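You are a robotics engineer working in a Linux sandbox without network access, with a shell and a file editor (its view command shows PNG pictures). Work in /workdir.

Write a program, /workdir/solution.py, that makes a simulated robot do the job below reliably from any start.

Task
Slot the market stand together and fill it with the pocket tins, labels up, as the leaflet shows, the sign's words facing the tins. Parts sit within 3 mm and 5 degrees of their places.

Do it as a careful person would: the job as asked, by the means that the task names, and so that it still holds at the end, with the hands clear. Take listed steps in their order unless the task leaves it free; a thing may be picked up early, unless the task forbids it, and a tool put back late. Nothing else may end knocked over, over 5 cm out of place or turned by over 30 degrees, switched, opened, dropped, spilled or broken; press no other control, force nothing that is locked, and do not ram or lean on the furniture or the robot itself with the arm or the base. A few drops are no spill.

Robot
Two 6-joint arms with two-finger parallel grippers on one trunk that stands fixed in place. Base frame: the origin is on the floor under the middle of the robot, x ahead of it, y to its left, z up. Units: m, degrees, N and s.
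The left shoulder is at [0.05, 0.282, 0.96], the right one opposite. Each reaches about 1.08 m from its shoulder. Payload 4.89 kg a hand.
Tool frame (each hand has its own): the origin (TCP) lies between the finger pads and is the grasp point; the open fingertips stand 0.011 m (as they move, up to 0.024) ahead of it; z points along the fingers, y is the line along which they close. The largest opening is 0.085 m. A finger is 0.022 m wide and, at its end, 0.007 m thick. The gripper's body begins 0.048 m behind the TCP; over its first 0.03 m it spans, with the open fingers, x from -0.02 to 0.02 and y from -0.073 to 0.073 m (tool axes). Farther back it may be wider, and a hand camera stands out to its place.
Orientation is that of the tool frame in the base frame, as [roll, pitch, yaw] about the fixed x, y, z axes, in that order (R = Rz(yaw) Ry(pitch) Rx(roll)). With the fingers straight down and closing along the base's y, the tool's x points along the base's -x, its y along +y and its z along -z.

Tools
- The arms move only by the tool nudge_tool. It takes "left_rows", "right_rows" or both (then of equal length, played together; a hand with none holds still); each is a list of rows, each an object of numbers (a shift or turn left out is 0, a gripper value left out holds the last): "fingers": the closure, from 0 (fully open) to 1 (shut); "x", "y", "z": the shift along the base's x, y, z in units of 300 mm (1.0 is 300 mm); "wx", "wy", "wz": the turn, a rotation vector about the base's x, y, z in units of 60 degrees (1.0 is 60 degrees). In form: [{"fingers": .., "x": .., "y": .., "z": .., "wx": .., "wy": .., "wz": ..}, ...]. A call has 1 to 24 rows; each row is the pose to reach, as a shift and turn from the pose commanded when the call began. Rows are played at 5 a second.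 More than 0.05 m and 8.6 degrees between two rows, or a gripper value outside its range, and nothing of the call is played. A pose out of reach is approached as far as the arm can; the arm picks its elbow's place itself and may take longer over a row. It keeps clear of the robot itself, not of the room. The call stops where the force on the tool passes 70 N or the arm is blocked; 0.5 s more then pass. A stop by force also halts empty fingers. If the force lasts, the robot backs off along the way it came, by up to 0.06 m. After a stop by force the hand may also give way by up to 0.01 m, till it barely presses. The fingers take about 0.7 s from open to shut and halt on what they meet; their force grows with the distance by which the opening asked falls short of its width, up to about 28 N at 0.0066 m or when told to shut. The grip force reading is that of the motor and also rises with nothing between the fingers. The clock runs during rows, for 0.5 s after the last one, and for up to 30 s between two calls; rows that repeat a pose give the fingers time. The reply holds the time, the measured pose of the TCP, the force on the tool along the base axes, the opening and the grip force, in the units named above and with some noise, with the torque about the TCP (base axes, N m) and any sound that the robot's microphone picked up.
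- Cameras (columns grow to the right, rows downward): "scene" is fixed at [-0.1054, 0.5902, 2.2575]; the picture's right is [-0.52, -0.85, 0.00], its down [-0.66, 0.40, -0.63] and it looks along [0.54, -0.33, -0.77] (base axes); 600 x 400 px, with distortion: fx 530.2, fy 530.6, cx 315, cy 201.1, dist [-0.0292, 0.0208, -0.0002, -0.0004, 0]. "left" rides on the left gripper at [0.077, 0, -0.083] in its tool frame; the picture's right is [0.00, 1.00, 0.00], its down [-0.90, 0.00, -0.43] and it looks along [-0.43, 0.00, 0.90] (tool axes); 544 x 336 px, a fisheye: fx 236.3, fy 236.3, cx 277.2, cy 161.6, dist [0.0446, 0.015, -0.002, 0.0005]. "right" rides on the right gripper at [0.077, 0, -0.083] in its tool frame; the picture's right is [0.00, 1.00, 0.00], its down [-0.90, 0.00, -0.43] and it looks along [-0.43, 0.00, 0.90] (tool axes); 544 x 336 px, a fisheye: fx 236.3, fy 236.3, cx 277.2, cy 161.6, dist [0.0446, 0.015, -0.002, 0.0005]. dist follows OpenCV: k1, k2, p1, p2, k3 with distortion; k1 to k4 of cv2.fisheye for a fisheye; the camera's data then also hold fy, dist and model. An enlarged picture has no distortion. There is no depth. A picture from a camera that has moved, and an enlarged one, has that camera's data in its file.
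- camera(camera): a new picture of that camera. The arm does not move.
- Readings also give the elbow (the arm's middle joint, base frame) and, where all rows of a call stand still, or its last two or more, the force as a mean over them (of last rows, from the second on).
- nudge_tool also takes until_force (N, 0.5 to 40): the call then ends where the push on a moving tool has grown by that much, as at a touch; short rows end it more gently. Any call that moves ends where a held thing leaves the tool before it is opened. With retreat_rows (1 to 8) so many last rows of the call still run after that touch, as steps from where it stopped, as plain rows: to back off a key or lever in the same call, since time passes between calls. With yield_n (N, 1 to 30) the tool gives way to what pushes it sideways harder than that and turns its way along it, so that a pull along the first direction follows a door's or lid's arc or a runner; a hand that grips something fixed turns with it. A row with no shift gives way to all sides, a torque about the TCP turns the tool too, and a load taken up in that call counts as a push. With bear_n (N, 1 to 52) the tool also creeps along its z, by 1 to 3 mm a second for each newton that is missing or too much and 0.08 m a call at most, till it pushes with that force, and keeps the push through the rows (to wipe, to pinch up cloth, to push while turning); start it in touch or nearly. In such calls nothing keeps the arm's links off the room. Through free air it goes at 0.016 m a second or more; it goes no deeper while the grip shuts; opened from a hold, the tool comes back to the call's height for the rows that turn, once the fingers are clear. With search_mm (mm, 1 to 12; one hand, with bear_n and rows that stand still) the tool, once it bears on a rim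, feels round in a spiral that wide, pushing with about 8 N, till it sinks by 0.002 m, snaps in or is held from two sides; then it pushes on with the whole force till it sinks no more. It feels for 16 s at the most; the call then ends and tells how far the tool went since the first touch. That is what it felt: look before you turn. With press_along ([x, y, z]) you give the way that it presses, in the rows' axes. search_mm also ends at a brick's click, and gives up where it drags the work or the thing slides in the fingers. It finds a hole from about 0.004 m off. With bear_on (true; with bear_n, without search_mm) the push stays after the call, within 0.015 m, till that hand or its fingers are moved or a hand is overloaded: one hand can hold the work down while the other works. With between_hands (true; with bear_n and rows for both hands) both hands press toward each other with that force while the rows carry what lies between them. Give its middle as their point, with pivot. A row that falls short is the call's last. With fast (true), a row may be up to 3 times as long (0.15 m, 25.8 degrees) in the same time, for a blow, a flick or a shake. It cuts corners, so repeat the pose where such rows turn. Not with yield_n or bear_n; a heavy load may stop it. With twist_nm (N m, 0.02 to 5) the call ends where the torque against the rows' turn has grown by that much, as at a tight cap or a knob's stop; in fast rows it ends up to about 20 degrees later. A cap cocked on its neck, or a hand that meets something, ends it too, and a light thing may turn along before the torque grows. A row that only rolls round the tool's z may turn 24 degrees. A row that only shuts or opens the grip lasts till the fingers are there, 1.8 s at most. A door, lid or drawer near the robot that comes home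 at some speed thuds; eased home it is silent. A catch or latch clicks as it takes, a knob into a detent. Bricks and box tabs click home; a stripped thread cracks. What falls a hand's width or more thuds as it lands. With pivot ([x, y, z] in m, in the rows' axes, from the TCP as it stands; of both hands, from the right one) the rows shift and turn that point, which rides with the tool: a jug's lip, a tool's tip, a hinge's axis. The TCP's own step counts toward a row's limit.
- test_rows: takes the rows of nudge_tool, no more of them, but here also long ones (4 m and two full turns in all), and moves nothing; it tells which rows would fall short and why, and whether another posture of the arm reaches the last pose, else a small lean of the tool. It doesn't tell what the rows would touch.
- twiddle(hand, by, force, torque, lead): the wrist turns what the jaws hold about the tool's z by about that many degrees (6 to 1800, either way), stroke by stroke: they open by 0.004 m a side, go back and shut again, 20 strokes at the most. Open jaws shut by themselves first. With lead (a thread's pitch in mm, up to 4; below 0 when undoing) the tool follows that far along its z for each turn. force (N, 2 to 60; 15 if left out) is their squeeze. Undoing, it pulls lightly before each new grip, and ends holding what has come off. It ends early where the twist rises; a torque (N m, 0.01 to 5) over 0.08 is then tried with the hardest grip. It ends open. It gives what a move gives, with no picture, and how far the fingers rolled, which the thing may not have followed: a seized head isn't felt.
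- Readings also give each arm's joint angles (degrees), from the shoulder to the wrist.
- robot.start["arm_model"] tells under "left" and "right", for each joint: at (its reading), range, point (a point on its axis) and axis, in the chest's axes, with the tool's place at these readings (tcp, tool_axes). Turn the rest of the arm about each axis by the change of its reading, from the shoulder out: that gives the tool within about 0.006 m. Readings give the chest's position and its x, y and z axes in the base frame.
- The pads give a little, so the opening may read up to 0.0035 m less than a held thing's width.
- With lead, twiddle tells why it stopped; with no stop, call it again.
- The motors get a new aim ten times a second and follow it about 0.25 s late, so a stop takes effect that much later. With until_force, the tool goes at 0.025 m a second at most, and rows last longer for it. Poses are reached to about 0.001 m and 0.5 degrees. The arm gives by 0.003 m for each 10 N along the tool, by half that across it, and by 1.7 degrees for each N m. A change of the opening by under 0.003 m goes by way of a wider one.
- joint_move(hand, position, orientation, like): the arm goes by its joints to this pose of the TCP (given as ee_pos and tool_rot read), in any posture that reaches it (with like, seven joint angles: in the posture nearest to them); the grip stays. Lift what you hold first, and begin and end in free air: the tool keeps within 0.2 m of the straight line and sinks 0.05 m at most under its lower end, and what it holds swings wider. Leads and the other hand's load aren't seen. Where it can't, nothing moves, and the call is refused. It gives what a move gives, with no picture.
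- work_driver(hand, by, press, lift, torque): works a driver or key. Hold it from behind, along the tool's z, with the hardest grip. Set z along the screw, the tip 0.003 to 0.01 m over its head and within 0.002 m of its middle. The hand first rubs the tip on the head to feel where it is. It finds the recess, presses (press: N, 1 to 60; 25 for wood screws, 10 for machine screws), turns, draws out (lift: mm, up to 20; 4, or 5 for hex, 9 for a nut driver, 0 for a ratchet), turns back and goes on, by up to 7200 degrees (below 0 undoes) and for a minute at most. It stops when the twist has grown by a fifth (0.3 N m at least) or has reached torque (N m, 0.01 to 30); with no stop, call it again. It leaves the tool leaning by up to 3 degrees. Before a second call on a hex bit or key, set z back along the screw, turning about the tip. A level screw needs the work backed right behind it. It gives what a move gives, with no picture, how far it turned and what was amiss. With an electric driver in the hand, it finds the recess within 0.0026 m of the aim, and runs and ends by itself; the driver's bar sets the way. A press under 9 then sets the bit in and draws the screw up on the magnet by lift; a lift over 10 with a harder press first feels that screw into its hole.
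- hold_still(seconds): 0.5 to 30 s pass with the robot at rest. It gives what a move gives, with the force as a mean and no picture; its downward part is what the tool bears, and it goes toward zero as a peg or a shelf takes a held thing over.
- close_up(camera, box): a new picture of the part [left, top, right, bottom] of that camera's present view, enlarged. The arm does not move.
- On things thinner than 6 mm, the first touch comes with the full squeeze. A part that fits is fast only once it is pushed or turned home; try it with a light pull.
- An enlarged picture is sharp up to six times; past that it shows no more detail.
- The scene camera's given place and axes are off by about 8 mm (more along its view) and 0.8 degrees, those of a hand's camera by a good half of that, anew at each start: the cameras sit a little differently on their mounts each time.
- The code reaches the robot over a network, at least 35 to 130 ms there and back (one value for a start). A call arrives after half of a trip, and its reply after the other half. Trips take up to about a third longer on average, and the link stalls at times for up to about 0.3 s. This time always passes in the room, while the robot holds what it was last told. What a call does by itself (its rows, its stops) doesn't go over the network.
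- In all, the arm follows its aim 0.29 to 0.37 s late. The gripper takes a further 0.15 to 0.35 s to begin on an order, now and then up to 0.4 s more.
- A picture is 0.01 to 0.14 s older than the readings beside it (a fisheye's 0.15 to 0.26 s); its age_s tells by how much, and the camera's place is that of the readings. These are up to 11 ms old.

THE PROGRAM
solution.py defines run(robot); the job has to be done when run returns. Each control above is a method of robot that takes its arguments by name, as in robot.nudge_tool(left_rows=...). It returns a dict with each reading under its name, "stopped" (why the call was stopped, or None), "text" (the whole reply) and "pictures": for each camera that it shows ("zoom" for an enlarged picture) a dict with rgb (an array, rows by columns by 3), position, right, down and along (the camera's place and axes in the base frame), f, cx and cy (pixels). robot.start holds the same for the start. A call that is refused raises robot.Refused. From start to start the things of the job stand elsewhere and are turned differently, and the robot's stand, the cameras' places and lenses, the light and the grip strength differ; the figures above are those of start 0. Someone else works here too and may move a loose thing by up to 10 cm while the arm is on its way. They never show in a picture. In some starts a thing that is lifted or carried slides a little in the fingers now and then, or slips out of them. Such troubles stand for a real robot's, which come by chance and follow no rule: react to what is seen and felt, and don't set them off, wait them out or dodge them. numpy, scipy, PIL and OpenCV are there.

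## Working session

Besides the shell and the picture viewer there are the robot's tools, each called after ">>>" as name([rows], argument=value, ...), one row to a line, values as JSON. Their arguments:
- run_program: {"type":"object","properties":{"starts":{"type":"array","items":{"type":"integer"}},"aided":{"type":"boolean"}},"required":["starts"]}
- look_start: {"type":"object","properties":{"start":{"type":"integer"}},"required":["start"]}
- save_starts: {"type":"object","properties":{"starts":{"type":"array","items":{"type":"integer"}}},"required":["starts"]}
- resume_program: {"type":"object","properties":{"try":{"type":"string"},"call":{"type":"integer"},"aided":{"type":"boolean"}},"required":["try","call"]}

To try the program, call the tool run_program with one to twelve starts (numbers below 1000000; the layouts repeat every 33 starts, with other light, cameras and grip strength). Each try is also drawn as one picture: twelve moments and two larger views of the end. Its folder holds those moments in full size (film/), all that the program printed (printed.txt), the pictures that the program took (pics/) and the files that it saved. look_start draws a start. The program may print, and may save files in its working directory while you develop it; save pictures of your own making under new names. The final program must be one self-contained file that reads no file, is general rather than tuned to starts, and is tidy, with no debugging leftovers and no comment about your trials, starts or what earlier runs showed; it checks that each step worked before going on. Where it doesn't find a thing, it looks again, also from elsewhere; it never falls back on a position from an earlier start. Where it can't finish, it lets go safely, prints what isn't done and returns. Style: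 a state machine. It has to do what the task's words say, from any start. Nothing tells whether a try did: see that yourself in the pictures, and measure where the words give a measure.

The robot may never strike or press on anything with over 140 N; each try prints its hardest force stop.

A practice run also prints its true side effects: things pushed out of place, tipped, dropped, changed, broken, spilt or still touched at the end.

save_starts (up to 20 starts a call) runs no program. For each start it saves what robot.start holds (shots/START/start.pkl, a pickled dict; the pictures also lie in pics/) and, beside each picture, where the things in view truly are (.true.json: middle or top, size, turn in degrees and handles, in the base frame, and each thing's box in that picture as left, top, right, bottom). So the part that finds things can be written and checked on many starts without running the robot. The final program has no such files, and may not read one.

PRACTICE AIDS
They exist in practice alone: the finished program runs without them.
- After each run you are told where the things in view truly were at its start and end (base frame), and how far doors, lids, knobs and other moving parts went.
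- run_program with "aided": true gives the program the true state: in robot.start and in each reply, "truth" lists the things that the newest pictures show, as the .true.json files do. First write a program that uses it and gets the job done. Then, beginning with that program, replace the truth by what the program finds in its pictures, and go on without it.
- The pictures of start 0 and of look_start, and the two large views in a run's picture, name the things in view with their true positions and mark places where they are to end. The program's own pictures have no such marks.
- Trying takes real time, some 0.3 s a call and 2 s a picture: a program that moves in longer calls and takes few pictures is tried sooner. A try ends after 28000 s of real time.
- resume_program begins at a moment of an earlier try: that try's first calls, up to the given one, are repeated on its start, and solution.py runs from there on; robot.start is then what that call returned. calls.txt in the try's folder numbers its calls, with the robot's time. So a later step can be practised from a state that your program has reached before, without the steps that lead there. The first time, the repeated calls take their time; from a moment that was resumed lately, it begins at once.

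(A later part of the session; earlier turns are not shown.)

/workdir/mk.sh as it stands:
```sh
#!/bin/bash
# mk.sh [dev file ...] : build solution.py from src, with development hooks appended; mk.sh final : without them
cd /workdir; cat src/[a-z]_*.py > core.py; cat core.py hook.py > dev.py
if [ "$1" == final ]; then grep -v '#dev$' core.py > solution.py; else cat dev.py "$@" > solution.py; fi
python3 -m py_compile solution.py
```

```bash
cd /workdir && sed -n 361,710p src/f_job.py
```

```text
        return None

    def withdraw(self, arm, grip, play):
        self.holding &= arm is not self.arm
        arm.set_fingers(self.thing.shape.width(grip) + play)
        arm.follow([back(arm.target, standoff(self.thing.shape, grip))], length=0.015)

    def grasp(self):
        """Shut the hand on the thing, and lift it."""
        arm, thing = self.arm, self.thing
        grip = self.close_on(arm, thing.pose, self.grip)
        if grip is None:
            thing.failed.append(thing.pose @ self.grip)
            return self.lose_track()
        self.grip, self.origin, self.holding, self.looks = grip, arm.pose @ inverse(grip), True, 0
        arm.follow([shift(z=LIFT) @ arm.target], length=0.008)
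        if thing.shape in (SIDE, SIGN):  # so high that, should it slip, it drops clear and is not dragged along
            self.travel(arm, shift(z=standoff(thing.shape, grip) - LIFT) @ arm.target)
        log("lifted", arm.opening * 1e3, arm.force)  #dev
        return State.CARRY

    # Passing a thing that had fallen over to the other hand.

    def refit_swivel(self):
        """Find how far the thing has swivelled between the pads; gives the angle."""
        arm, thing = self.arm, self.thing
        thing.pose = arm.pose @ inverse(self.grip)
        view, tip = arm.look(thing.outline(0.03)), shift(z=fingertip(arm.opening) - 4 * MM)
        guesses = [arm.pose @ tip @ turn("y", swivel) @ inverse(self.grip @ tip) for swivel in range(-60, 61, 3)]
        fit = max((fit_pose(thing.shape, guess, [view], (2, 2, 2, 2, 2, 2), 3 * MM) for guess in guesses),
                  key=lambda fit: fit.merit)
        log("swivel", ps(inverse(thing.pose) @ fit.pose), "%.2f" % fit.support, fit.count)  #dev
        if thing.shape.round or not fit.good(0.65):
            return 0
        angle = gap_between(fit.pose, thing.pose)[1]
        thing.pose, self.grip = fit.pose, inverse(fit.pose) @ arm.pose
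        return angle

    def offer(self):
        """Hold the thing out where the other hand can take it."""
        giver, taker = self.arm, self.other(self.arm)
        for attempt in range(3):
            if not self.grasps_it():
                return State.RECOVER
            if self.refit_swivel() < 3 and attempt:
                return State.TAKE_OVER
            options = meetings(giver, taker, self.place, self.grip, self.fixed())
            untried = itertools.islice(options, 8 * (self.looks - 1), 60)
            reached = (take for _, pose, take in untried if self.travel(giver, pose @ self.grip))
            self.take = next(reached, None)
            log("offer", self.take is not None and (ps(giver.pose), ps(self.take)))  #dev
            if self.take is None:
                break
        return self.put_back()

    def take_over(self):
        """Take the thing with the other hand; the first lets go only once that grip is felt."""
        giver, taker, thing, held = self.arm, self.other(self.arm), self.thing, self.grip
        waiting = back(thing.pose @ self.take, standoff(thing.shape, self.take))
        if not self.travel(taker, waiting, open_width(thing.shape, self.take)):
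            return self.put_back()
        view = taker.look(thing.outline(0.01))
        fit = fit_pose(thing.shape, thing.pose, [view], (2, 2, 2, 1, 1, 1), 3.5 * MM, giver.solids[:1])
        log("take over", ps(inverse(thing.pose) @ fit.pose), "%.2f" % fit.support, fit.count)  #dev
        grip = self.close_on(taker, fit.pose if fit.good() else thing.pose, self.take)
        if grip is None:
            return State.CARRY
        self.arm, self.grip, self.origin, self.looks = taker, grip, thing.first_pose, 0
        self.withdraw(giver, held, PLAY[thing.shape])
        thing.pose = taker.pose @ inverse(grip)
        return State.CARRY

    # Putting it in its place.

    def over_place(self, height, aside=(0, 0)):
        """The tool's pose that holds the thing this high over its place."""
        return self.place.home() @ self.seat_pose @ shift(*aside, height) @ self.grip

    def put_back(self):
        """Give up on this grasp: the thing is to be set down where it was taken."""
        if isinstance(self.place, Rest):
            return State.FINISH
        self.thing.failed.append(self.origin @ self.grip)
        self.place, self.looks = Rest(self.thing.shape, self.origin), 0
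        return State.CARRY

    def carry(self):
        """Bring the thing over its place, if it can be put in as it is held."""
        arm, place = self.arm, self.place
        if not self.grasps_it():
            return State.RECOVER
        self.park(self.other(arm))
        cost, seat = best_put(arm, place, self.grip, self.fixed(), -2.5 * MM)
        if cost == np.inf and tilt_of(self.origin) > 30 and not isinstance(place, Rest) and self.looks < 3:
            self.looks += 1
            return State.OFFER
        if cost == np.inf and not isinstance(place, Rest):
            return self.put_back()
        if isinstance(place, Forks):
            seat = seat @ shift(x=-np.copysign(ASIDE, arm.outward(seat[:3, 3]) @ seat[:3, 0]))
        self.seat_pose, self.misses = inverse(place.home()) @ seat, []
        log("carry", place.name, round(cost, 1), ps(self.seat_pose))  #dev
        if place.shape is SIDE and not self.looks:  # it stays high all the way, and then comes straight down
            self.travel(arm, self.over_place(place.depth + standoff(SIDE, self.grip)))
        heights = place.depth + HOVER + np.array([0] if place.shape is TIN else [0.012, 0])
        return State.ALIGN if any(self.travel(arm, self.over_place(h)) for h in heights) else self.put_back()

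    def second_view(self):
        """The other hand's view of the held thing and its place, as a list of one or none."""
        other, middle, view = self.other(self.arm), self.thing.middle - 0.025 * UP, None
        across = wrap(2 * (heading_of(self.thing.pose) + 90 - other.bearing(middle))) / 2
        for distance in (0.42, 0.55):
            with contextlib.suppress(Halted):  # the robot keeps its arms apart by a measure of its own
                view = view or self.view(other, middle, np.clip(0.6 * across, -40, 40), 25, distance, 0.17)
        self.park(other)
        if view is None:
            return []
        view.blockers = self.arm.solids
        if not register(view, self.desk.stand, self.desk.solids(), 0.004 if other.calibrated else 0.02):
            return []
        register(view, [below.thing for below in self.place.below], self.desk.solids(), 0.002)
        return [view]

    def refit_grip(self, view):
        """Find how the thing lies between the pads, if it shows; its own hand sees a side or the sign only edge on."""
        arm, thing = self.arm, self.thing
        solids, known = self.desk.solids(thing), arm.pad_offset is not None
        fit = None if thing.shape in (SIDE, SIGN) else find_in_hand(thing.shape, self.grip, [view], solids, known)
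        if not fit or (thing.shape is SHELF and fit.support < 0.78):
            fit = find_in_hand(thing.shape, self.grip, [view, *self.second_view()], solids, known)
        distance, angle = gap_between(fit.pose, view.tool @ inverse(self.grip))
        log("in hand", ps(self.grip @ inverse(view.tool) @ fit.pose), np.round(fit.shares, 2) * 100, fit.count, "pad", arm.name, "%.1f" % (1e3 * (inverse(view.tool) @ fit.pose)[1, 3]))  #dev
        if not fit.good(0.5, 20) or max(fit.shares) < 0.65:
            return False
        arm.pad_offset = (inverse(view.tool) @ fit.pose)[1, 3]
        if thing.shape is TIN and distance < 3 * MM and angle < 5:
            self.grip = centred(TIN, self.grip, arm.pad_offset)
        else:
            self.grip, thing.pose = inverse(fit.pose) @ view.tool, fit.pose
        return True

    def refit_stand(self, view):
        """Put the stand where a view has it, which makes up for the arm's own error; false if it seems to be gone."""
        fit = fit_together(view, self.desk.stand, self.desk.solids(), 5 * MM, np.eye(3)[:2])
        log("stand", fit and (ps(fit.pose), "%.2f" % fit.support, fit.count))  #dev
        if fit and fit.good():
            self.desk.move_stand(fit.pose @ self.desk.plinth.pose)
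        return not fit or fit.good(0.5, 20)

    def refit_supports(self, views):
        """Find how the things under the place sit within their play."""
        for support in (below.thing for below in self.place.below if below.shape is not PLINTH):
            sigma = (1, 1, 0, 0.4, 0, 0.2) if support.shape is SIDE else (1, 1, 0, 0, 0, 0.3)
            fit = fit_pose(support.shape, support.pose, views, sigma, 2 * MM, self.desk.solids(support))
            log("  support", ps(inverse(support.pose) @ fit.pose), np.round(fit.shares, 2) * 100, fit.count)  #dev
            if fit.good():
                support.pose = fit.pose

    def align(self):
        """Look at the thing over its place, and bring it straight above."""
        arm, thing, place = self.arm, self.thing, self.place
        if not self.grasps_it():
            return State.RECOVER
        self.looks += 1
        if self.looks > 9 or (len(self.misses) > 2 * PECKS and not isinstance(place, Rest)):
            return self.put_back()
        if isinstance(place, Forks):  # to look past the sign at the slots
            arm.follow([shift(x=-0.035) @ self.over_place(place.depth + HOVER)], length=0.012)
        thing.pose, before = arm.pose @ inverse(self.grip), self.over_place(0)
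        view = arm.look(np.vstack([thing.outline(0.03), carry(place.home(), thing.shape.skin)]))
        if place.below and not self.refit_stand(view) and self.looks == 1:
            return State.CARRY if self.follow_stand(arm) else self.put_back()
        self.refit_supports([view])
        self.refit_grip(view)
        distance, angle = gap_between(before, self.over_place(0))
        if distance > 8 * MM or angle > 6:
            return State.CARRY
        arm.settle(self.over_place(place.depth + HOVER / 2))
        return State.SEAT

    def offset(self):
        """Where the held thing is, in its own axes: across its place, and how high over it."""
        return (self.arm.pose - self.over_place(0))[:3, 3] @ (self.place.home() @ self.seat_pose)[:3, :3]

    def raised(self, height):
        """The arm's present aim, moved along the way in which the thing enters."""
        return shift(*height * (self.place.home() @ self.seat_pose)[:3, 2]) @ self.arm.target

    def lower(self, force, **options):
        """Lower the thing till it meets this force; tells whether it is then in its place."""
        self.arm.feel(self.raised(-self.offset()[2] - 3 * MM), force, 1.5 * MM, **options)
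        log("peck", self.offset() * 1e3, np.degrees(rotation_between(self.over_place(0), self.arm.pose)), self.arm.force)  #dev
        return self.offset()[2] < (4 * MM if self.place.shape is TIN else 3 * MM)

    def insert(self):
        """Lower the thing, harder once it has entered; tells whether it can then be let go."""
        arm, thing, place = self.arm, self.thing, self.place
        if thing.shape is SIDE:
            return self.lower(10, yield_n=2)
        if not isinstance(place, Forks):
            return self.lower(4) or (self.offset()[2] < place.depth - 4 * MM and self.lower(8))
        standing = place.depth - 7 * MM  # a leaning sign wedges before it is down, and rights itself when let go
        self.lower(4)
        if standing < self.offset()[2] < place.depth - 2.5 * MM:
            self.lower(7)
        if self.offset()[2] > standing or not self.grasps_it():
            return False
        thing.pose = arm.pose @ inverse(self.grip)
        seen = self.refit_grip(arm.look(thing.outline(0.03)))  # an end that is held up swivels the sign unfelt
        log("ends", place.notches(thing.pose)[:, 2] * 1e3, seen)  #dev
        return seen and place.notches(thing.pose)[:, 2].max() < standing

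    def seat(self):
        """Lower the thing into its place; if it stops short, try a little beside."""
        arm, place = self.arm, self.place
        for _ in range(PECKS):
            if self.misses:
                arm.creep(self.over_place(place.depth + 3 * MM, next_aim(self.misses, SLACK[place.shape])))
            seated = self.insert()
            if not self.grasps_it():
                return State.RECOVER
            if seated:
                return State.RELEASE
            self.misses.append(self.offset()[:2])
            on_rim = abs(self.offset()[2] - place.depth) < 3 * MM
            if on_rim and place.shape in (TIN, SHELF) and (len(self.misses) >= 2 * PECKS or isinstance(place, Rest)):
                return State.RELEASE  # it lies steady where it is, and can be taken up again
            arm.follow([self.raised(max(place.depth - self.offset()[2], 0) + 3 * MM)], length=0.008)
            if not on_rim:
                break  # it may have swivelled or slid in the fingers
        arm.follow([self.raised(HOVER / 2)], length=0.008)
        return State.ALIGN

    def release(self):
        self.thing.pose = self.arm.pose @ inverse(self.grip)
        self.withdraw(self.arm, self.grip, RELEASE_PLAY)
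        return State.CHOOSE if isinstance(self.place, Rest) else State.VERIFY

    def slide(self):
        """Push the sign along by its end till its notches drop over the sides, which lean along a little."""
        sign, solids = self.thing, self.fixed(self.thing)
        along = self.place.notches(sign.pose)[:, 0].mean()
        end = np.copysign(1, along)
        cost, tool, arm = min(((*best_push(arm, sign, end, solids), arm) for arm in self.arms if arm.calibrated),
                              key=lambda option: option[0])
        outward, self.arm = end * sign.pose[:3, 0], arm
        log("slide", arm.name, "%.1f" % cost, self.place.notches(sign.pose).ravel() * 1e3, ps(inverse(sign.pose) @ tool))  #dev
        beside = shift(*0.012 * outward) @ tool
        self.park(self.other(arm))
        if cost == np.inf or not self.travel(arm, back(beside, 0.05), 0):
            return self.lose_track()
        arm.settle(beside)
        arm.settle(shift(*2 * MM * outward) @ tool)
        arm.feel(shift(*-(abs(along) + 5 * MM) * outward - 8 * MM * UP) @ tool, 2.5, 0.8 * MM)
        log("pushed", arm.reading["stopped"], carry(inverse(sign.pose), arm.pose[:3, 3]) * 1e3, arm.force)  #dev
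        arm.follow([beside, back(beside, 0.05)], length=0.008)
        return State.VERIFY

    def verify(self):
        """Look, from several sides if need be, whether the thing that was let go sits in its place."""
        arm, thing, place = self.arm, self.thing, self.place
        small, solids = thing.shape is TIN, self.desk.solids(thing)
        distance, radius = (0.19, 0.05) if small else (0.3, 0.14)
        upright = place.home() @ turn("z", heading_of(self.seat_pose))
        cocked = [shift(z=place.rise / 2) @ upright @ turn("y", roll) for roll in (-4, 4)]
        guesses = [upright, placed(upright, thing.pose[:3, 3]), *cocked, shift(z=place.rise) @ upright]
        views = [arm.look(thing.outline(0.02))]
        for swing in (None, 0, 50, -50) if small else (0, 50, -50):
            view = swing is not None and self.view(arm, thing.middle, swing, 15, distance, radius)
            views = views[-1:] + [view] if view else views
            if thing.shape is SIGN:
                self.refit_supports(views)
            fit = best_fit(thing.shape, guesses, views, (3, 3, 3, 5, 5, 0 if small else 2), 4 * MM, solids)
            pose = faced(fit.pose, views[-1], solids) if thing.shape is SIGN else fit.pose
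            log("verify", ps(inverse(place.home()) @ pose), np.round(fit.shares, 2) * 100, fit.count)  #dev
            if fit.good(0.5) and place.holds(pose):
                place.fill(thing)
                return State.CHOOSE
            if fit.good() and place.cradles(pose):
                break
        if not fit.good(0.5):
            return self.lose_track()
        thing.pose = pose
        return State.CHOOSE

    # When things go wrong, and the end.

    def recover(self):
        """After a move was stopped or a thing was lost: back off, and see what the hand still holds."""
        arm, self.halted = self.halted, None
        self.halts += 1
        if self.holding and not self.grasps_it():
            self.thing.pose, self.holding = self.arm.pose @ inverse(self.grip), False
            self.arm.play(steps(self.arm.target, back(self.arm.target, standoff(self.thing.shape, self.grip)), 0.015))
            return self.lose_track()
        if self.halts > MOST_HALTS:
            return State.FINISH
        if arm:
            arm.play(steps(arm.target, shift(z=0.03) @ arm.target, 0.01))
        if not self.desk.surveyed:
            return State.CALIBRATE
        return State.CARRY if self.holding else State.CHOOSE

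    def review(self):
        """Look the whole stand over once more."""
        point = carry(self.desk.plinth.pose, (0, 0, 0.07))
        views = [view for view in (self.view(self.arm, point, swing, 20, 0.33, 0.17) for swing in (-20, 20)) if view]
        views = [view for view in views if register(view, self.desk.stand, self.desk.solids(), 0.004)]
        doubted = []
        for place in self.desk.places:
            thing = place.thing
            sigma = (2, 2, 2, 3, 3, 0 if thing.shape is TIN else 1)
            fit = fit_pose(thing.shape, thing.pose, views, sigma, 3 * MM, self.desk.solids(thing))
            log("review", place.name, ps(inverse(place.home()) @ fit.pose), np.round(fit.shares, 2) * 100, fit.count, place.holds(fit.pose), level=2 - (fit.support < 0.6 or not place.holds(fit.pose)))  #dev
            if fit.shares and (max(fit.shares) < 0.45 or not place.holds(fit.pose)):
                doubted.append(place)
        self.doubted = [place for place in doubted if place.shape in (SIDE, SHELF)]
        for place in doubted:
            if place not in self.doubted:
                place.empty()
        return State.FINISH if doubted == self.doubted else State.CHOOSE

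    def finish(self):
        """Set down whatever is still held, and clear the hands."""
        if self.holding:
            lowest = carry(self.arm.target @ inverse(self.grip), self.thing.shape.skin)[:, 2].min()
            self.arm.feel(shift(z=DESK_Z - lowest) @ self.arm.target, 4, 0.005)
            self.thing.pose = self.arm.pose @ inverse(self.grip)
            with contextlib.suppress(Halted):
                self.withdraw(self.arm, self.grip, RELEASE_PLAY)
        for arm in self.arms:
            with contextlib.suppress(Halted):
                self.park(arm)
        return State.REPORT

    def report(self):
        undone = [place.name for place in self.desk.places if not place.thing or place in self.doubted]
        print("Not done: " + ", ".join(undone) if undone else "The stand is assembled and filled.")
        return State.DONE


def run(robot):
    job = Job(robot)
    while job.state is not State.DONE:
        job.step()
```

>>> run_program(starts=[533,534,535,536,537,538,539,540,541,542,543,544])

```text
start 533: the program ran to its end; ended at 639 s after 298 calls; force stops 0; side effects: none; picture: runs/040_start533/film.png
truly, at the start (base frame, m): stand plinth middle [0.662, 0.523, 0.751], turned -45.0 degrees; stepped side middle [0.923, 0.261, 0.825], turned -45.0 degrees; stepped side middle [0.96, 0.224, 0.825], turned -45.0 degrees; tin shelf middle [0.369, 0.785, 0.762], turned 44.0 degrees; calendula pocket tin middle [0.837, 0.342, 0.758], turned -45.0 degrees; calendula pocket tin middle [0.822, 0.243, 0.758], turned -8.0 degrees; calendula pocket tin middle [0.601, 0.335, 0.749], turned 86.0 degrees; tin shelf middle [0.423, 0.729, 0.762], turned 44.0 degrees; comfrey pocket tin middle [0.704, 0.216, 0.749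], turned 100.0 degrees; comfrey pocket tin middle [0.795, 0.167, 0.754], turned 131.0 degrees; comfrey pocket tin middle [0.682, 0.294, 0.756], turned 161.0 degrees; tin shelf middle [0.478, 0.673, 0.762], turned 44.0 degrees; lavender pocket tin middle [0.794, 0.384, 0.758], turned 155.0 degrees; lavender pocket tin middle [0.78, 0.285, 0.758], turned -168.0 degrees; lavender pocket tin middle [0.936, 0.356, 0.758], turned -131.0 degrees; green sign middle [0.527, 0.623, 0.78], turned 44.0 degrees
truly, at the end (base frame, m): stand plinth middle [0.662, 0.523, 0.751], turned -45.0 degrees; stepped side middle [0.598, 0.598, 0.824], turned -45.0 degrees; stepped side middle [0.736, 0.459, 0.824], turned -45.0 degrees; tin shelf middle [0.617, 0.479, 0.787], turned -45.0 degrees; calendula pocket tin middle [0.617, 0.479, 0.797], turned -30.0 degrees; calendula pocket tin middle [0.66, 0.436, 0.797], turned 22.0 degrees; calendula pocket tin middle [0.575, 0.521, 0.797], turned 115.0 degrees; tin shelf middle [0.658, 0.519, 0.817], turned -45.0 degrees; comfrey pocket tin middle [0.616, 0.562, 0.827], turned 130.0 degrees; comfrey pocket tin middle [0.701, 0.477, 0.827], turned 160.0 degrees; comfrey pocket tin middle [0.659, 0.52, 0.827], turned -168.0 degrees; tin shelf middle [0.699, 0.561, 0.847], turned -45.0 degrees; lavender pocket tin middle [0.699, 0.561, 0.857], turned -175.0 degrees; lavender pocket tin middle [0.657, 0.602, 0.857], turned -108.0 degrees; lavender pocket tin middle [0.741, 0.518, 0.857], turned -116.0 degrees; green sign middle [0.729, 0.589, 0.899], turned -45.0 degrees
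The stand is assembled and filled.
298 639s cpu 78 s

start 534: the program ran to its end; ended at 721 s after 329 calls; force stops 0; side effects: none; picture: runs/040_start534/film.png
truly, at the start (base frame, m): stand plinth middle [0.838, 0.002, 0.751], turned -90.0 degrees; stepped side middle [0.823, -0.365, 0.825], turned -92.0 degrees; stepped side middle [0.822, -0.417, 0.825], turned -92.0 degrees; tin shelf middle [0.823, 0.411, 0.762], turned -2.0 degrees; calendula pocket tin middle [0.823, -0.247, 0.758], turned -92.0 degrees; calendula pocket tin middle [0.727, -0.243, 0.758], turned 69.0 degrees; calendula pocket tin middle [0.904, -0.189, 0.758], turned -18.0 degrees; tin shelf middle [0.82, 0.333, 0.762], turned -2.0 degrees; comfrey pocket tin middle [0.67, -0.311, 0.754], turned -126.0 degrees; comfrey pocket tin middle [0.821, -0.307, 0.758], turned 45.0 degrees; comfrey pocket tin middle [0.903, -0.249, 0.758], turned 82.0 degrees; tin shelf middle [0.817, 0.255, 0.762], turned -2.0 degrees; lavender pocket tin middle [0.77, -0.179, 0.758], turned -86.0 degrees; lavender pocket tin middle [0.673, -0.173, 0.754], turned -19.0 degrees; lavender pocket tin middle [0.901, -0.309, 0.758], turned -178.0 degrees; green sign middle [0.815, 0.185, 0.78], turned -2.0 degrees
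truly, at the end (base frame, m): stand plinth middle [0.838, 0.002, 0.751], turned -90.0 degrees; stepped side middle [0.845, 0.1, 0.824], turned -90.0 degrees; stepped side middle [0.845, -0.096, 0.824], turned -90.0 degrees; tin shelf middle [0.774, 0.002, 0.787], turned -90.0 degrees; calendula pocket tin middle [0.773, 0.002, 0.797], turned -65.0 degrees; calendula pocket tin middle [0.774, 0.062, 0.797], turned 84.0 degrees; calendula pocket tin middle [0.774, -0.058, 0.797], turned -33.0 degrees; tin shelf middle [0.833, 0.002, 0.817], turned -90.0 degrees; comfrey pocket tin middle [0.834, 0.062, 0.827], turned -113.0 degrees; comfrey pocket tin middle [0.832, 0.001, 0.827], turned 60.0 degrees; comfrey pocket tin middle [0.832, -0.059, 0.827], turned 97.0 degrees; tin shelf middle [0.891, 0.001, 0.847], turned -90.0 degrees; lavender pocket tin middle [0.891, 0.002, 0.857], turned -86.0 degrees; lavender pocket tin middle [0.891, 0.062, 0.857], turned -5.0 degrees; lavender pocket tin middle [0.89, -0.059, 0.857], turned -177.0 degrees; green sign middle [0.933, 0.001, 0.899], turned -90.0 degrees
The stand is assembled and filled.
329 721s cpu 115 s

start 535: the program ran to its end; ended at 717 s after 336 calls; force stops 0; side effects: none; picture: runs/040_start535/film.png
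truly, at the start (base frame, m): stand plinth middle [0.838, -0.048, 0.751], turned -90.0 degrees; stepped side middle [0.837, -0.418, 0.825], turned -90.0 degrees; stepped side middle [0.837, -0.47, 0.825], turned -90.0 degrees; tin shelf middle [0.833, 0.356, 0.762], turned 0.0 degrees; calendula pocket tin middle [0.752, -0.34, 0.758], turned -131.0 degrees; calendula pocket tin middle [0.639, -0.344, 0.749], turned -80.0 degrees; calendula pocket tin middle [0.664, -0.18, 0.749], turned 60.0 degrees; tin shelf middle [0.833, 0.278, 0.762], turned 0.0 degrees; comfrey pocket tin middle [0.793, -0.22, 0.758], turned 118.0 degrees; comfrey pocket tin middle [0.833, -0.36, 0.758], turned 47.0 degrees; comfrey pocket tin middle [0.913, -0.3, 0.758], turned 84.0 degrees; tin shelf middle [0.833, 0.2, 0.762], turned 0.0 degrees; lavender pocket tin middle [0.654, -0.258, 0.749], turned 147.0 degrees; lavender pocket tin middle [0.692, -0.437, 0.757], turned 61.0 degrees; lavender pocket tin middle [1.01, -0.405, 0.749], turned 5.0 degrees; green sign middle [0.833, 0.13, 0.78], turned 0.0 degrees
truly, at the end (base frame, m): stand plinth middle [0.838, -0.048, 0.751], turned -90.0 degrees; stepped side middle [0.845, 0.05, 0.824], turned -90.0 degrees; stepped side middle [0.844, -0.146, 0.824], turned -90.0 degrees; tin shelf middle [0.774, -0.048, 0.787], turned -90.0 degrees; calendula pocket tin middle [0.773, 0.012, 0.797], turned -101.0 degrees; calendula pocket tin middle [0.773, -0.108, 0.797], turned -66.0 degrees; calendula pocket tin middle [0.773, -0.048, 0.797], turned 75.0 degrees; tin shelf middle [0.832, -0.048, 0.817], turned -90.0 degrees; comfrey pocket tin middle [0.832, 0.012, 0.827], turned 133.0 degrees; comfrey pocket tin middle [0.833, -0.048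, 0.827], turned 76.0 degrees; comfrey pocket tin middle [0.831, -0.108, 0.827], turned 81.0 degrees; tin shelf middle [0.89, -0.048, 0.847], turned -90.0 degrees; lavender pocket tin middle [0.89, 0.011, 0.857], turned 163.0 degrees; lavender pocket tin middle [0.89, -0.048, 0.857], turned 88.0 degrees; lavender pocket tin middle [0.889, -0.108, 0.857], turned 20.0 degrees; green sign middle [0.932, -0.049, 0.899], turned -90.0 degrees
The stand is assembled and filled.
336 717s cpu 100 s

start 536: the program ran to its end; ended at 744 s after 342 calls; force stops 0; side effects: none; picture: runs/040_start536/film.png
truly, at the start (base frame, m): stand plinth middle [0.888, -0.048, 0.751], turned -90.0 degrees; stepped side middle [0.887, -0.418, 0.825], turned -90.0 degrees; stepped side middle [0.887, -0.47, 0.825], turned -90.0 degrees; tin shelf middle [0.878, 0.361, 0.762], turned -4.0 degrees; calendula pocket tin middle [0.883, -0.3, 0.758], turned -90.0 degrees; calendula pocket tin middle [0.69, -0.331, 0.749], turned -94.0 degrees; calendula pocket tin middle [0.706, -0.168, 0.749], turned 157.0 degrees; tin shelf middle [0.872, 0.283, 0.762], turned -4.0 degrees; comfrey pocket tin middle [0.806, -0.2, 0.756], turned 83.0 degrees; comfrey pocket tin middle [0.883, -0.36, 0.758], turned 47.0 degrees; comfrey pocket tin middle [0.694, 0.007, 0.749], turned -100.0 degrees; tin shelf middle [0.867, 0.206, 0.762], turned -4.0 degrees; lavender pocket tin middle [0.869, -0.238, 0.758], turned -83.0 degrees; lavender pocket tin middle [0.736, -0.259, 0.755], turned -120.0 degrees; lavender pocket tin middle [0.803, -0.341, 0.758], turned -55.0 degrees; green sign middle [0.861, 0.136, 0.78], turned -4.0 degrees
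truly, at the end (base frame, m): stand plinth middle [0.888, -0.048, 0.751], turned -90.0 degrees; stepped side middle [0.895, 0.05, 0.824], turned -90.0 degrees; stepped side middle [0.896, -0.146, 0.824], turned -90.0 degrees; tin shelf middle [0.824, -0.048, 0.787], turned -90.0 degrees; calendula pocket tin middle [0.825, -0.108, 0.797], turned -120.0 degrees; calendula pocket tin middle [0.824, -0.048, 0.797], turned -80.0 degrees; calendula pocket tin middle [0.824, 0.012, 0.797], turned 173.0 degrees; tin shelf middle [0.882, -0.048, 0.817], turned -90.0 degrees; comfrey pocket tin middle [0.883, -0.108, 0.827], turned 23.0 degrees; comfrey pocket tin middle [0.882, -0.049, 0.827], turned 62.0 degrees; comfrey pocket tin middle [0.882, 0.012, 0.827], turned -101.0 degrees; tin shelf middle [0.94, -0.048, 0.847], turned 90.0 degrees; lavender pocket tin middle [0.941, -0.108, 0.857], turned -83.0 degrees; lavender pocket tin middle [0.941, 0.012, 0.857], turned -106.0 degrees; lavender pocket tin middle [0.94, -0.048, 0.857], turned -25.0 degrees; green sign middle [0.983, -0.049, 0.899], turned -90.0 degrees
The stand is assembled and filled.
342 744s cpu 108 s

start 537: the program ran to its end; ended at 703 s after 331 calls; force stops 0; side effects: none; picture: runs/040_start537/film.png
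truly, at the start (base frame, m): stand plinth middle [0.838, 0.002, 0.751], turned -90.0 degrees; stepped side middle [0.837, -0.368, 0.825], turned -90.0 degrees; stepped side middle [0.837, -0.42, 0.825], turned -90.0 degrees; tin shelf middle [0.804, 0.41, 0.762], turned 8.0 degrees; calendula pocket tin middle [0.65, -0.004, 0.749], turned -72.0 degrees; calendula pocket tin middle [0.689, -0.355, 0.756], turned 166.0 degrees; calendula pocket tin middle [0.913, -0.19, 0.758], turned -16.0 degrees; tin shelf middle [0.815, 0.333, 0.762], turned 8.0 degrees; comfrey pocket tin middle [0.651, -0.274, 0.749], turned -98.0 degrees; comfrey pocket tin middle [0.716, -0.16, 0.758], turned 105.0 degrees; comfrey pocket tin middle [0.913, -0.25, 0.758], turned 84.0 degrees; tin shelf middle [0.825, 0.256, 0.762], turned 8.0 degrees; lavender pocket tin middle [0.784, -0.173, 0.758], turned -108.0 degrees; lavender pocket tin middle [0.753, -0.25, 0.758], turned 147.0 degrees; lavender pocket tin middle [0.913, -0.31, 0.758], turned -176.0 degrees; green sign middle [0.835, 0.186, 0.78], turned 8.0 degrees
truly, at the end (base frame, m): stand plinth middle [0.838, 0.002, 0.751], turned -90.0 degrees; stepped side middle [0.845, 0.1, 0.824], turned -90.0 degrees; stepped side middle [0.844, -0.096, 0.824], turned -90.0 degrees; tin shelf middle [0.774, 0.002, 0.787], turned -90.0 degrees; calendula pocket tin middle [0.774, 0.062, 0.797], turned -73.0 degrees; calendula pocket tin middle [0.775, 0.001, 0.797], turned -161.0 degrees; calendula pocket tin middle [0.773, -0.058, 0.797], turned -31.0 degrees; tin shelf middle [0.832, 0.002, 0.817], turned -90.0 degrees; comfrey pocket tin middle [0.832, 0.062, 0.827], turned -84.0 degrees; comfrey pocket tin middle [0.832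, 0.002, 0.827], turned 120.0 degrees; comfrey pocket tin middle [0.833, -0.058, 0.827], turned 69.0 degrees; tin shelf middle [0.889, 0.002, 0.847], turned -90.0 degrees; lavender pocket tin middle [0.889, 0.002, 0.857], turned -93.0 degrees; lavender pocket tin middle [0.889, 0.062, 0.857], turned 162.0 degrees; lavender pocket tin middle [0.889, -0.058, 0.857], turned -176.0 degrees; green sign middle [0.932, 0.001, 0.899], turned -90.0 degrees
The stand is assembled and filled.
331 703s cpu 103 s

start 538: the program ran to its end; ended at 678 s after 320 calls; force stops 0; side effects: none; picture: runs/040_start538/film.png
truly, at the start (base frame, m): stand plinth middle [0.888, -0.048, 0.751], turned -90.0 degrees; stepped side middle [0.887, -0.418, 0.825], turned -90.0 degrees; stepped side middle [0.887, -0.47, 0.825], turned -90.0 degrees; tin shelf middle [0.867, 0.35, 0.762], turned 4.0 degrees; calendula pocket tin middle [0.883, -0.3, 0.758], turned -90.0 degrees; calendula pocket tin middle [0.718, 0.007, 0.749], turned 169.0 degrees; calendula pocket tin middle [0.731, -0.235, 0.754], turned 94.0 degrees; tin shelf middle [0.873, 0.272, 0.762], turned 4.0 degrees; comfrey pocket tin middle [0.724, -0.164, 0.749], turned 120.0 degrees; comfrey pocket tin middle [0.822, -0.341, 0.758], turned -96.0 degrees; comfrey pocket tin middle [0.963, -0.3, 0.758], turned 84.0 degrees; tin shelf middle [0.878, 0.194, 0.762], turned 4.0 degrees; lavender pocket tin middle [0.71, -0.3, 0.749], turned -111.0 degrees; lavender pocket tin middle [0.827, -0.213, 0.758], turned -23.0 degrees; lavender pocket tin middle [0.963, -0.36, 0.758], turned -176.0 degrees; green sign middle [0.884, 0.124, 0.78], turned 4.0 degrees
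truly, at the end (base frame, m): stand plinth middle [0.888, -0.048, 0.751], turned -90.0 degrees; stepped side middle [0.894, 0.05, 0.824], turned -90.0 degrees; stepped side middle [0.895, -0.146, 0.824], turned -90.0 degrees; tin shelf middle [0.823, -0.048, 0.787], turned -90.0 degrees; calendula pocket tin middle [0.822, -0.107, 0.797], turned -88.0 degrees; calendula pocket tin middle [0.823, -0.047, 0.797], turned 168.0 degrees; calendula pocket tin middle [0.822, 0.013, 0.797], turned 109.0 degrees; tin shelf middle [0.881, -0.048, 0.817], turned -90.0 degrees; comfrey pocket tin middle [0.881, 0.012, 0.827], turned 135.0 degrees; comfrey pocket tin middle [0.882, -0.048, 0.827], turned -66.0 degrees; comfrey pocket tin middle [0.88, -0.108, 0.827], turned 54.0 degrees; tin shelf middle [0.94, -0.048, 0.847], turned 90.0 degrees; lavender pocket tin middle [0.939, 0.011, 0.857], turned -101.0 degrees; lavender pocket tin middle [0.939, -0.049, 0.857], turned -8.0 degrees; lavender pocket tin middle [0.939, -0.109, 0.857], turned -160.0 degrees; green sign middle [0.982, -0.049, 0.899], turned -90.0 degrees
The stand is assembled and filled.
320 678s cpu 91 s

start 539: the program ran to its end; ended at 703 s after 339 calls; force stops 0; side effects: none; picture: runs/040_start539/film.png
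truly, at the start (base frame, m): stand plinth middle [0.838, -0.048, 0.751], turned -90.0 degrees; stepped side middle [0.837, -0.418, 0.825], turned -90.0 degrees; stepped side middle [0.837, -0.47, 0.825], turned -90.0 degrees; tin shelf middle [0.833, 0.34, 0.762], turned 1.0 degrees; calendula pocket tin middle [0.833, -0.3, 0.758], turned -90.0 degrees; calendula pocket tin middle [0.651, -0.406, 0.749], turned -121.0 degrees; calendula pocket tin middle [0.647, -0.144, 0.749], turned 22.0 degrees; tin shelf middle [0.834, 0.262, 0.762], turned 1.0 degrees; comfrey pocket tin middle [0.644, 0.012, 0.749], turned -140.0 degrees; comfrey pocket tin middle [0.648, -0.302, 0.749], turned -107.0 degrees; comfrey pocket tin middle [0.913, -0.3, 0.758], turned 84.0 degrees; tin shelf middle [0.835, 0.184, 0.762], turned 1.0 degrees; lavender pocket tin middle [0.833, -0.24, 0.758], turned 110.0 degrees; lavender pocket tin middle [0.651, -0.065, 0.749], turned -55.0 degrees; lavender pocket tin middle [0.743, -0.218, 0.758], turned 143.0 degrees; green sign middle [0.835, 0.114, 0.78], turned 1.0 degrees
truly, at the end (base frame, m): stand plinth middle [0.838, -0.048, 0.751], turned -90.0 degrees; stepped side middle [0.846, 0.05, 0.824], turned -90.0 degrees; stepped side middle [0.846, -0.146, 0.824], turned -90.0 degrees; tin shelf middle [0.775, -0.049, 0.787], turned -90.0 degrees; calendula pocket tin middle [0.775, -0.109, 0.797], turned -105.0 degrees; calendula pocket tin middle [0.776, 0.011, 0.797], turned -91.0 degrees; calendula pocket tin middle [0.775, -0.05, 0.797], turned 22.0 degrees; tin shelf middle [0.833, -0.049, 0.817], turned -90.0 degrees; comfrey pocket tin middle [0.833, -0.05, 0.827], turned -140.0 degrees; comfrey pocket tin middle [0.832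, 0.01, 0.827], turned -92.0 degrees; comfrey pocket tin middle [0.833, -0.11, 0.827], turned 84.0 degrees; tin shelf middle [0.89, -0.049, 0.847], turned -90.0 degrees; lavender pocket tin middle [0.889, -0.108, 0.857], turned 95.0 degrees; lavender pocket tin middle [0.889, 0.01, 0.857], turned -55.0 degrees; lavender pocket tin middle [0.889, -0.05, 0.857], turned 128.0 degrees; green sign middle [0.933, -0.049, 0.899], turned -90.0 degrees
The stand is assembled and filled.
339 703s cpu 96 s

start 540: the program ran to its end; ended at 739 s after 343 calls; force stops 0; side effects: none; picture: runs/040_start540/film.png
truly, at the start (base frame, m): stand plinth middle [0.888, -0.048, 0.751], turned -90.0 degrees; stepped side middle [0.892, -0.411, 0.825], turned -93.0 degrees; stepped side middle [0.89, -0.462, 0.825], turned -93.0 degrees; tin shelf middle [0.869, 0.354, 0.762], turned -2.0 degrees; calendula pocket tin middle [0.894, -0.292, 0.758], turned -93.0 degrees; calendula pocket tin middle [0.798, -0.299, 0.758], turned -64.0 degrees; calendula pocket tin middle [0.977, -0.237, 0.758], turned -19.0 degrees; tin shelf middle [0.866, 0.276, 0.762], turned -2.0 degrees; comfrey pocket tin middle [0.718, 0.04, 0.749], turned 154.0 degrees; comfrey pocket tin middle [0.891, -0.352, 0.758], turned 44.0 degrees; comfrey pocket tin middle [0.974, -0.296, 0.758], turned 81.0 degrees; tin shelf middle [0.863, 0.199, 0.762], turned -2.0 degrees; lavender pocket tin middle [0.857, -0.217, 0.758], turned -158.0 degrees; lavender pocket tin middle [0.717, -0.152, 0.749], turned 125.0 degrees; lavender pocket tin middle [0.971, -0.356, 0.758], turned -179.0 degrees; green sign middle [0.86, 0.129, 0.78], turned -2.0 degrees
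truly, at the end (base frame, m): stand plinth middle [0.888, -0.048, 0.751], turned -90.0 degrees; stepped side middle [0.895, -0.146, 0.824], turned -90.0 degrees; stepped side middle [0.896, 0.05, 0.824], turned -90.0 degrees; tin shelf middle [0.824, -0.048, 0.787], turned -90.0 degrees; calendula pocket tin middle [0.823, -0.048, 0.797], turned -108.0 degrees; calendula pocket tin middle [0.824, 0.013, 0.797], turned -49.0 degrees; calendula pocket tin middle [0.823, -0.108, 0.797], turned -49.0 degrees; tin shelf middle [0.882, -0.048, 0.817], turned -90.0 degrees; comfrey pocket tin middle [0.883, 0.013, 0.827], turned 154.0 degrees; comfrey pocket tin middle [0.881, -0.049, 0.827], turned 59.0 degrees; comfrey pocket tin middle [0.881, -0.108, 0.827], turned 51.0 degrees; tin shelf middle [0.941, -0.049, 0.847], turned 90.0 degrees; lavender pocket tin middle [0.941, -0.05, 0.857], turned -158.0 degrees; lavender pocket tin middle [0.942, 0.012, 0.857], turned 140.0 degrees; lavender pocket tin middle [0.941, -0.109, 0.857], turned -164.0 degrees; green sign middle [0.983, -0.049, 0.899], turned -90.0 degrees
The stand is assembled and filled.
343 738s cpu 94 s

start 541: the program ran to its end; ended at 664 s after 312 calls; force stops 0; side effects: none; picture: runs/040_start541/film.png
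truly, at the start (base frame, m): stand plinth middle [0.838, 0.002, 0.751], turned -90.0 degrees; stepped side middle [0.837, -0.368, 0.825], turned -90.0 degrees; stepped side middle [0.837, -0.42, 0.825], turned -90.0 degrees; tin shelf middle [0.804, 0.394, 0.762], turned 6.0 degrees; calendula pocket tin middle [0.772, -0.246, 0.758], turned 93.0 degrees; calendula pocket tin middle [0.714, -0.263, 0.758], turned -91.0 degrees; calendula pocket tin middle [0.913, -0.19, 0.758], turned -16.0 degrees; tin shelf middle [0.811, 0.317, 0.762], turned 6.0 degrees; comfrey pocket tin middle [0.727, -0.168, 0.758], turned -49.0 degrees; comfrey pocket tin middle [0.686, -0.368, 0.755], turned -169.0 degrees; comfrey pocket tin middle [0.652, -0.257, 0.749], turned 93.0 degrees; tin shelf middle [0.819, 0.239, 0.762], turned 6.0 degrees; lavender pocket tin middle [0.664, -0.034, 0.749], turned -27.0 degrees; lavender pocket tin middle [0.651, -0.141, 0.749], turned 60.0 degrees; lavender pocket tin middle [0.826, -0.167, 0.758], turned 160.0 degrees; green sign middle [0.826, 0.169, 0.78], turned 6.0 degrees
truly, at the end (base frame, m): stand plinth middle [0.838, 0.002, 0.751], turned -90.0 degrees; stepped side middle [0.846, 0.1, 0.824], turned -90.0 degrees; stepped side middle [0.845, -0.096, 0.824], turned -90.0 degrees; tin shelf middle [0.775, 0.002, 0.787], turned -90.0 degrees; calendula pocket tin middle [0.775, 0.002, 0.797], turned 108.0 degrees; calendula pocket tin middle [0.775, 0.061, 0.797], turned -76.0 degrees; calendula pocket tin middle [0.775, -0.058, 0.797], turned -31.0 degrees; tin shelf middle [0.833, 0.002, 0.817], turned -90.0 degrees; comfrey pocket tin middle [0.832, -0.058, 0.827], turned -49.0 degrees; comfrey pocket tin middle [0.832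, 0.002, 0.827], turned -139.0 degrees; comfrey pocket tin middle [0.832, 0.062, 0.827], turned 108.0 degrees; tin shelf middle [0.891, 0.002, 0.847], turned -90.0 degrees; lavender pocket tin middle [0.891, 0.002, 0.857], turned -27.0 degrees; lavender pocket tin middle [0.89, 0.062, 0.857], turned 60.0 degrees; lavender pocket tin middle [0.891, -0.058, 0.857], turned 100.0 degrees; green sign middle [0.933, 0.001, 0.899], turned -90.0 degrees
The stand is assembled and filled.
312 664s cpu 90 s

start 542: the program ran to its end; ended at 699 s after 318 calls; force stops 0; side effects: none; picture: runs/040_start542/film.png
truly, at the start (base frame, m): stand plinth middle [0.629, -0.556, 0.751], turned -135.0 degrees; stepped side middle [0.364, -0.824, 0.825], turned -135.0 degrees; stepped side middle [0.327, -0.861, 0.825], turned -135.0 degrees; tin shelf middle [0.894, -0.271, 0.762], turned -44.0 degrees; calendula pocket tin middle [0.445, -0.738, 0.758], turned -135.0 degrees; calendula pocket tin middle [0.279, -0.691, 0.754], turned 10.0 degrees; calendula pocket tin middle [0.474, -0.688, 0.758], turned -55.0 degrees; tin shelf middle [0.841, -0.328, 0.762], turned -44.0 degrees; comfrey pocket tin middle [0.31, -0.61, 0.749], turned -151.0 degrees; comfrey pocket tin middle [0.384, -0.538, 0.749], turned 170.0 degrees; comfrey pocket tin middle [0.501, -0.794, 0.758], turned 39.0 degrees; tin shelf middle [0.787, -0.384, 0.762], turned -44.0 degrees; lavender pocket tin middle [0.445, -0.613, 0.758], turned 177.0 degrees; lavender pocket tin middle [0.379, -0.649, 0.758], turned 131.0 degrees; lavender pocket tin middle [0.459, -0.837, 0.758], turned 139.0 degrees; green sign middle [0.738, -0.435, 0.78], turned -44.0 degrees
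truly, at the end (base frame, m): stand plinth middle [0.629, -0.556, 0.751], turned -135.0 degrees; stepped side middle [0.704, -0.492, 0.824], turned -135.0 degrees; stepped side middle [0.565, -0.631, 0.824], turned -135.0 degrees; tin shelf middle [0.584, -0.511, 0.787], turned 45.0 degrees; calendula pocket tin middle [0.626, -0.469, 0.797], turned -75.0 degrees; calendula pocket tin middle [0.543, -0.554, 0.797], turned -157.0 degrees; calendula pocket tin middle [0.583, -0.511, 0.797], turned -40.0 degrees; tin shelf middle [0.625, -0.553, 0.817], turned 45.0 degrees; comfrey pocket tin middle [0.583, -0.594, 0.827], turned 14.0 degrees; comfrey pocket tin middle [0.625, -0.552, 0.827], turned -55.0 degrees; comfrey pocket tin middle [0.668, -0.51, 0.827], turned 59.0 degrees; tin shelf middle [0.667, -0.593, 0.847], turned 45.0 degrees; lavender pocket tin middle [0.666, -0.593, 0.857], turned 162.0 degrees; lavender pocket tin middle [0.624, -0.636, 0.857], turned 177.0 degrees; lavender pocket tin middle [0.709, -0.551, 0.857], turned 169.0 degrees; green sign middle [0.697, -0.622, 0.899], turned -135.0 degrees
The stand is assembled and filled.
318 699s cpu 98 s

start 543: the program ran to its end; ended at 683 s after 317 calls; force stops 0; side effects: none; picture: runs/040_start543/film.png
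truly, at the start (base frame, m): stand plinth middle [0.888, -0.048, 0.751], turned -90.0 degrees; stepped side middle [0.887, -0.418, 0.825], turned -90.0 degrees; stepped side middle [0.887, -0.47, 0.825], turned -90.0 degrees; tin shelf middle [0.867, 0.357, 0.762], turned 8.0 degrees; calendula pocket tin middle [0.79, -0.229, 0.758], turned -51.0 degrees; calendula pocket tin middle [0.719, -0.165, 0.749], turned 175.0 degrees; calendula pocket tin middle [0.87, -0.284, 0.758], turned -152.0 degrees; tin shelf middle [0.878, 0.28, 0.762], turned 8.0 degrees; comfrey pocket tin middle [0.712, -0.263, 0.749], turned -109.0 degrees; comfrey pocket tin middle [0.883, -0.36, 0.758], turned 47.0 degrees; comfrey pocket tin middle [0.72, -0.349, 0.749], turned 106.0 degrees; tin shelf middle [0.89, 0.203, 0.762], turned 8.0 degrees; lavender pocket tin middle [0.718, -0.05, 0.749], turned 132.0 degrees; lavender pocket tin middle [0.783, -0.31, 0.758], turned -93.0 degrees; lavender pocket tin middle [0.963, -0.36, 0.758], turned -176.0 degrees; green sign middle [0.9, 0.134, 0.78], turned 8.0 degrees
truly, at the end (base frame, m): stand plinth middle [0.888, -0.048, 0.751], turned -90.0 degrees; stepped side middle [0.896, 0.05, 0.824], turned -90.0 degrees; stepped side middle [0.895, -0.146, 0.824], turned -90.0 degrees; tin shelf middle [0.825, -0.049, 0.787], turned -90.0 degrees; calendula pocket tin middle [0.825, -0.049, 0.797], turned -36.0 degrees; calendula pocket tin middle [0.825, 0.011, 0.797], turned -170.0 degrees; calendula pocket tin middle [0.825, -0.108, 0.797], turned -152.0 degrees; tin shelf middle [0.882, -0.049, 0.817], turned -90.0 degrees; comfrey pocket tin middle [0.882, 0.012, 0.827], turned -91.0 degrees; comfrey pocket tin middle [0.882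, -0.109, 0.827], turned 61.0 degrees; comfrey pocket tin middle [0.882, -0.049, 0.827], turned 135.0 degrees; tin shelf middle [0.941, -0.049, 0.847], turned 90.0 degrees; lavender pocket tin middle [0.942, -0.048, 0.857], turned 132.0 degrees; lavender pocket tin middle [0.942, 0.012, 0.857], turned -78.0 degrees; lavender pocket tin middle [0.942, -0.109, 0.857], turned -161.0 degrees; green sign middle [0.983, -0.049, 0.899], turned -90.0 degrees
The stand is assembled and filled.
317 683s cpu 110 s

start 544: the program ran to its end; ended at 691 s after 326 calls; force stops 0; side effects: none; picture: runs/040_start544/film.png
truly, at the start (base frame, m): stand plinth middle [0.838, -0.048, 0.751], turned -90.0 degrees; stepped side middle [0.837, -0.418, 0.825], turned -90.0 degrees; stepped side middle [0.837, -0.47, 0.825], turned -90.0 degrees; tin shelf middle [0.818, 0.361, 0.762], turned 4.0 degrees; calendula pocket tin middle [0.797, -0.199, 0.756], turned 79.0 degrees; calendula pocket tin middle [1.007, -0.357, 0.749], turned -177.0 degrees; calendula pocket tin middle [0.77, -0.279, 0.758], turned -119.0 degrees; tin shelf middle [0.823, 0.283, 0.762], turned 4.0 degrees; comfrey pocket tin middle [0.655, -0.038, 0.749], turned -8.0 degrees; comfrey pocket tin middle [0.674, -0.141, 0.749], turned -123.0 degrees; comfrey pocket tin middle [0.913, -0.3, 0.758], turned 84.0 degrees; tin shelf middle [0.828, 0.205, 0.762], turned 4.0 degrees; lavender pocket tin middle [0.664, -0.247, 0.749], turned -63.0 degrees; lavender pocket tin middle [0.668, -0.384, 0.749], turned 2.0 degrees; lavender pocket tin middle [0.913, -0.36, 0.758], turned -176.0 degrees; green sign middle [0.832, 0.136, 0.78], turned 4.0 degrees
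truly, at the end (base frame, m): stand plinth middle [0.838, -0.048, 0.751], turned -90.0 degrees; stepped side middle [0.845, 0.05, 0.824], turned -90.0 degrees; stepped side middle [0.845, -0.146, 0.824], turned -90.0 degrees; tin shelf middle [0.773, -0.049, 0.787], turned -90.0 degrees; calendula pocket tin middle [0.772, -0.048, 0.797], turned 22.0 degrees; calendula pocket tin middle [0.772, -0.108, 0.797], turned -147.0 degrees; calendula pocket tin middle [0.774, 0.012, 0.797], turned -104.0 degrees; tin shelf middle [0.832, -0.048, 0.817], turned -90.0 degrees; comfrey pocket tin middle [0.832, -0.049, 0.827], turned -8.0 degrees; comfrey pocket tin middle [0.833, 0.012, 0.827], turned -123.0 degrees; comfrey pocket tin middle [0.832, -0.108, 0.827], turned 54.0 degrees; tin shelf middle [0.89, -0.048, 0.847], turned -90.0 degrees; lavender pocket tin middle [0.89, 0.012, 0.857], turned -49.0 degrees; lavender pocket tin middle [0.889, -0.048, 0.857], turned 32.0 degrees; lavender pocket tin middle [0.889, -0.108, 0.857], turned -160.0 degrees; green sign middle [0.932, -0.048, 0.899], turned -90.0 degrees
The stand is assembled and filled.
326 691s cpu 96 s
```

```bash
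cd /workdir && python3 sm.py 040 | cut -c1-170; ./mk.sh final; wc -l solution.py; grep -n 'log(\|ps(\|#dev\|print(' solution.py | grep -v 'steps(\|grips(\|edge_maps(\|grasps' ; awk 'length>120{print FILENAME": "FNR}' solution.py; python3 -m pyflakes solution.py 2>&1 | head; ls pics | head -80; ls start0/pics
```

```text
040_start533 pecks 111111111111111 {'CHOOSE': 17} 298 639s cpu 78 s
040_start534 pecks 111111111111111 {'SEARCH': 2, 'RECOVER': 1, 'CHOOSE': 19} 329 721s cpu 115 s
     107 244s in hand [-0.2 -0. -6.2] [-0. -3. -0.7] [94.] 141 pad left 1.3
     253 549s HALTED stopped in row 7 (right hand): the held thing left the tool; the commanded pose is now the measured one
040_start535 pecks 211111111111111 {'SEARCH': 1, 'CHOOSE': 18} 336 717s cpu 100 s
     118 256s in hand [ 0.1 0.1 -3. ] [ 0. -1.6 -0.3] [93.] 149 pad left 0.3
     186 397s in hand [ 0.8 0.2 -3.6] [-0.1 -0.3 0. ] [62.] 32 pad right -0.7
     223 473s inspect ('[ 79.8 -252.2 -22.2] [-0. 1.3 -0. ]', (0.0), (0))
040_start536 pecks 111111111111111 {'CHOOSE': 17} 342 744s cpu 108 s
     48 119s in hand [ 1. -0.7 -6.1] [-0.1 -1.9 -0.2] [89. 88.] 385 pad right -0.7
     191 420s in hand [ 1. -0. -4.3] [-0. 0.5 0. ] [63.] 33 pad right -0.5
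040_start537 pecks 141111111111111 {'CHOOSE': 17, 'ALIGN': 16} 331 703s cpu 103 s
     160 340s in hand [ 1.3 0.5 -0.5] [-0.1 -3.8 0. ] [59.] 29 pad left 2.2
040_start538 pecks 111111111111111 {'CHOOSE': 17} 320 678s cpu 91 s
     71 163s in hand [-0. 0.4 -5.5] [ 0.1 -0.9 -0. ] [83. 86.] 360 pad right -0.1
040_start539 pecks 111111111111111 {'CHOOSE': 17} 339 703s cpu 96 s
040_start540 pecks 111111111111111 {'CHOOSE': 17} 343 738s cpu 94 s
040_start541 pecks 111111111111111 {'CHOOSE': 17} 312 664s cpu 90 s
040_start542 pecks 121111111111111 {'SEARCH': 1, 'CHOOSE': 18, 'ALIGN': 16} 318 699s cpu 98 s
     67 160s in hand [ 3.4 0.3 -2.3] [-0.2 -3.6 0. ] [93. 82.] 301 pad right 0.3
040_start543 pecks 111111111111111 {'CHOOSE': 17} 317 683s cpu 110 s
     49 116s in hand [-1.1 -2.1 2.6] [-0.3 -0.3 0.1] [85. 77.] 333 pad right -2.1
     74 176s in hand [-0.9 0.2 2.8] [-0.3 -0.5 0.4] [88. 82.] 348 pad right -1.8
040_start544 pecks 111111111112111 {} 326 691s cpu 96 s
2156 solution.py
562:        light = np.log((r + g + b) / np.median(r + g + b))
1538:            print("Refused:", refusal)
2149:        print("Not done: " + ", ".join(undone) if undone else "The stand is assembled and filled.")
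python3.13: No module named pyflakes
m.png
m1.png
m2.png
000_left.json
000_left.png
000_right.json
000_right.png
000_scene.json
000_scene.png
```

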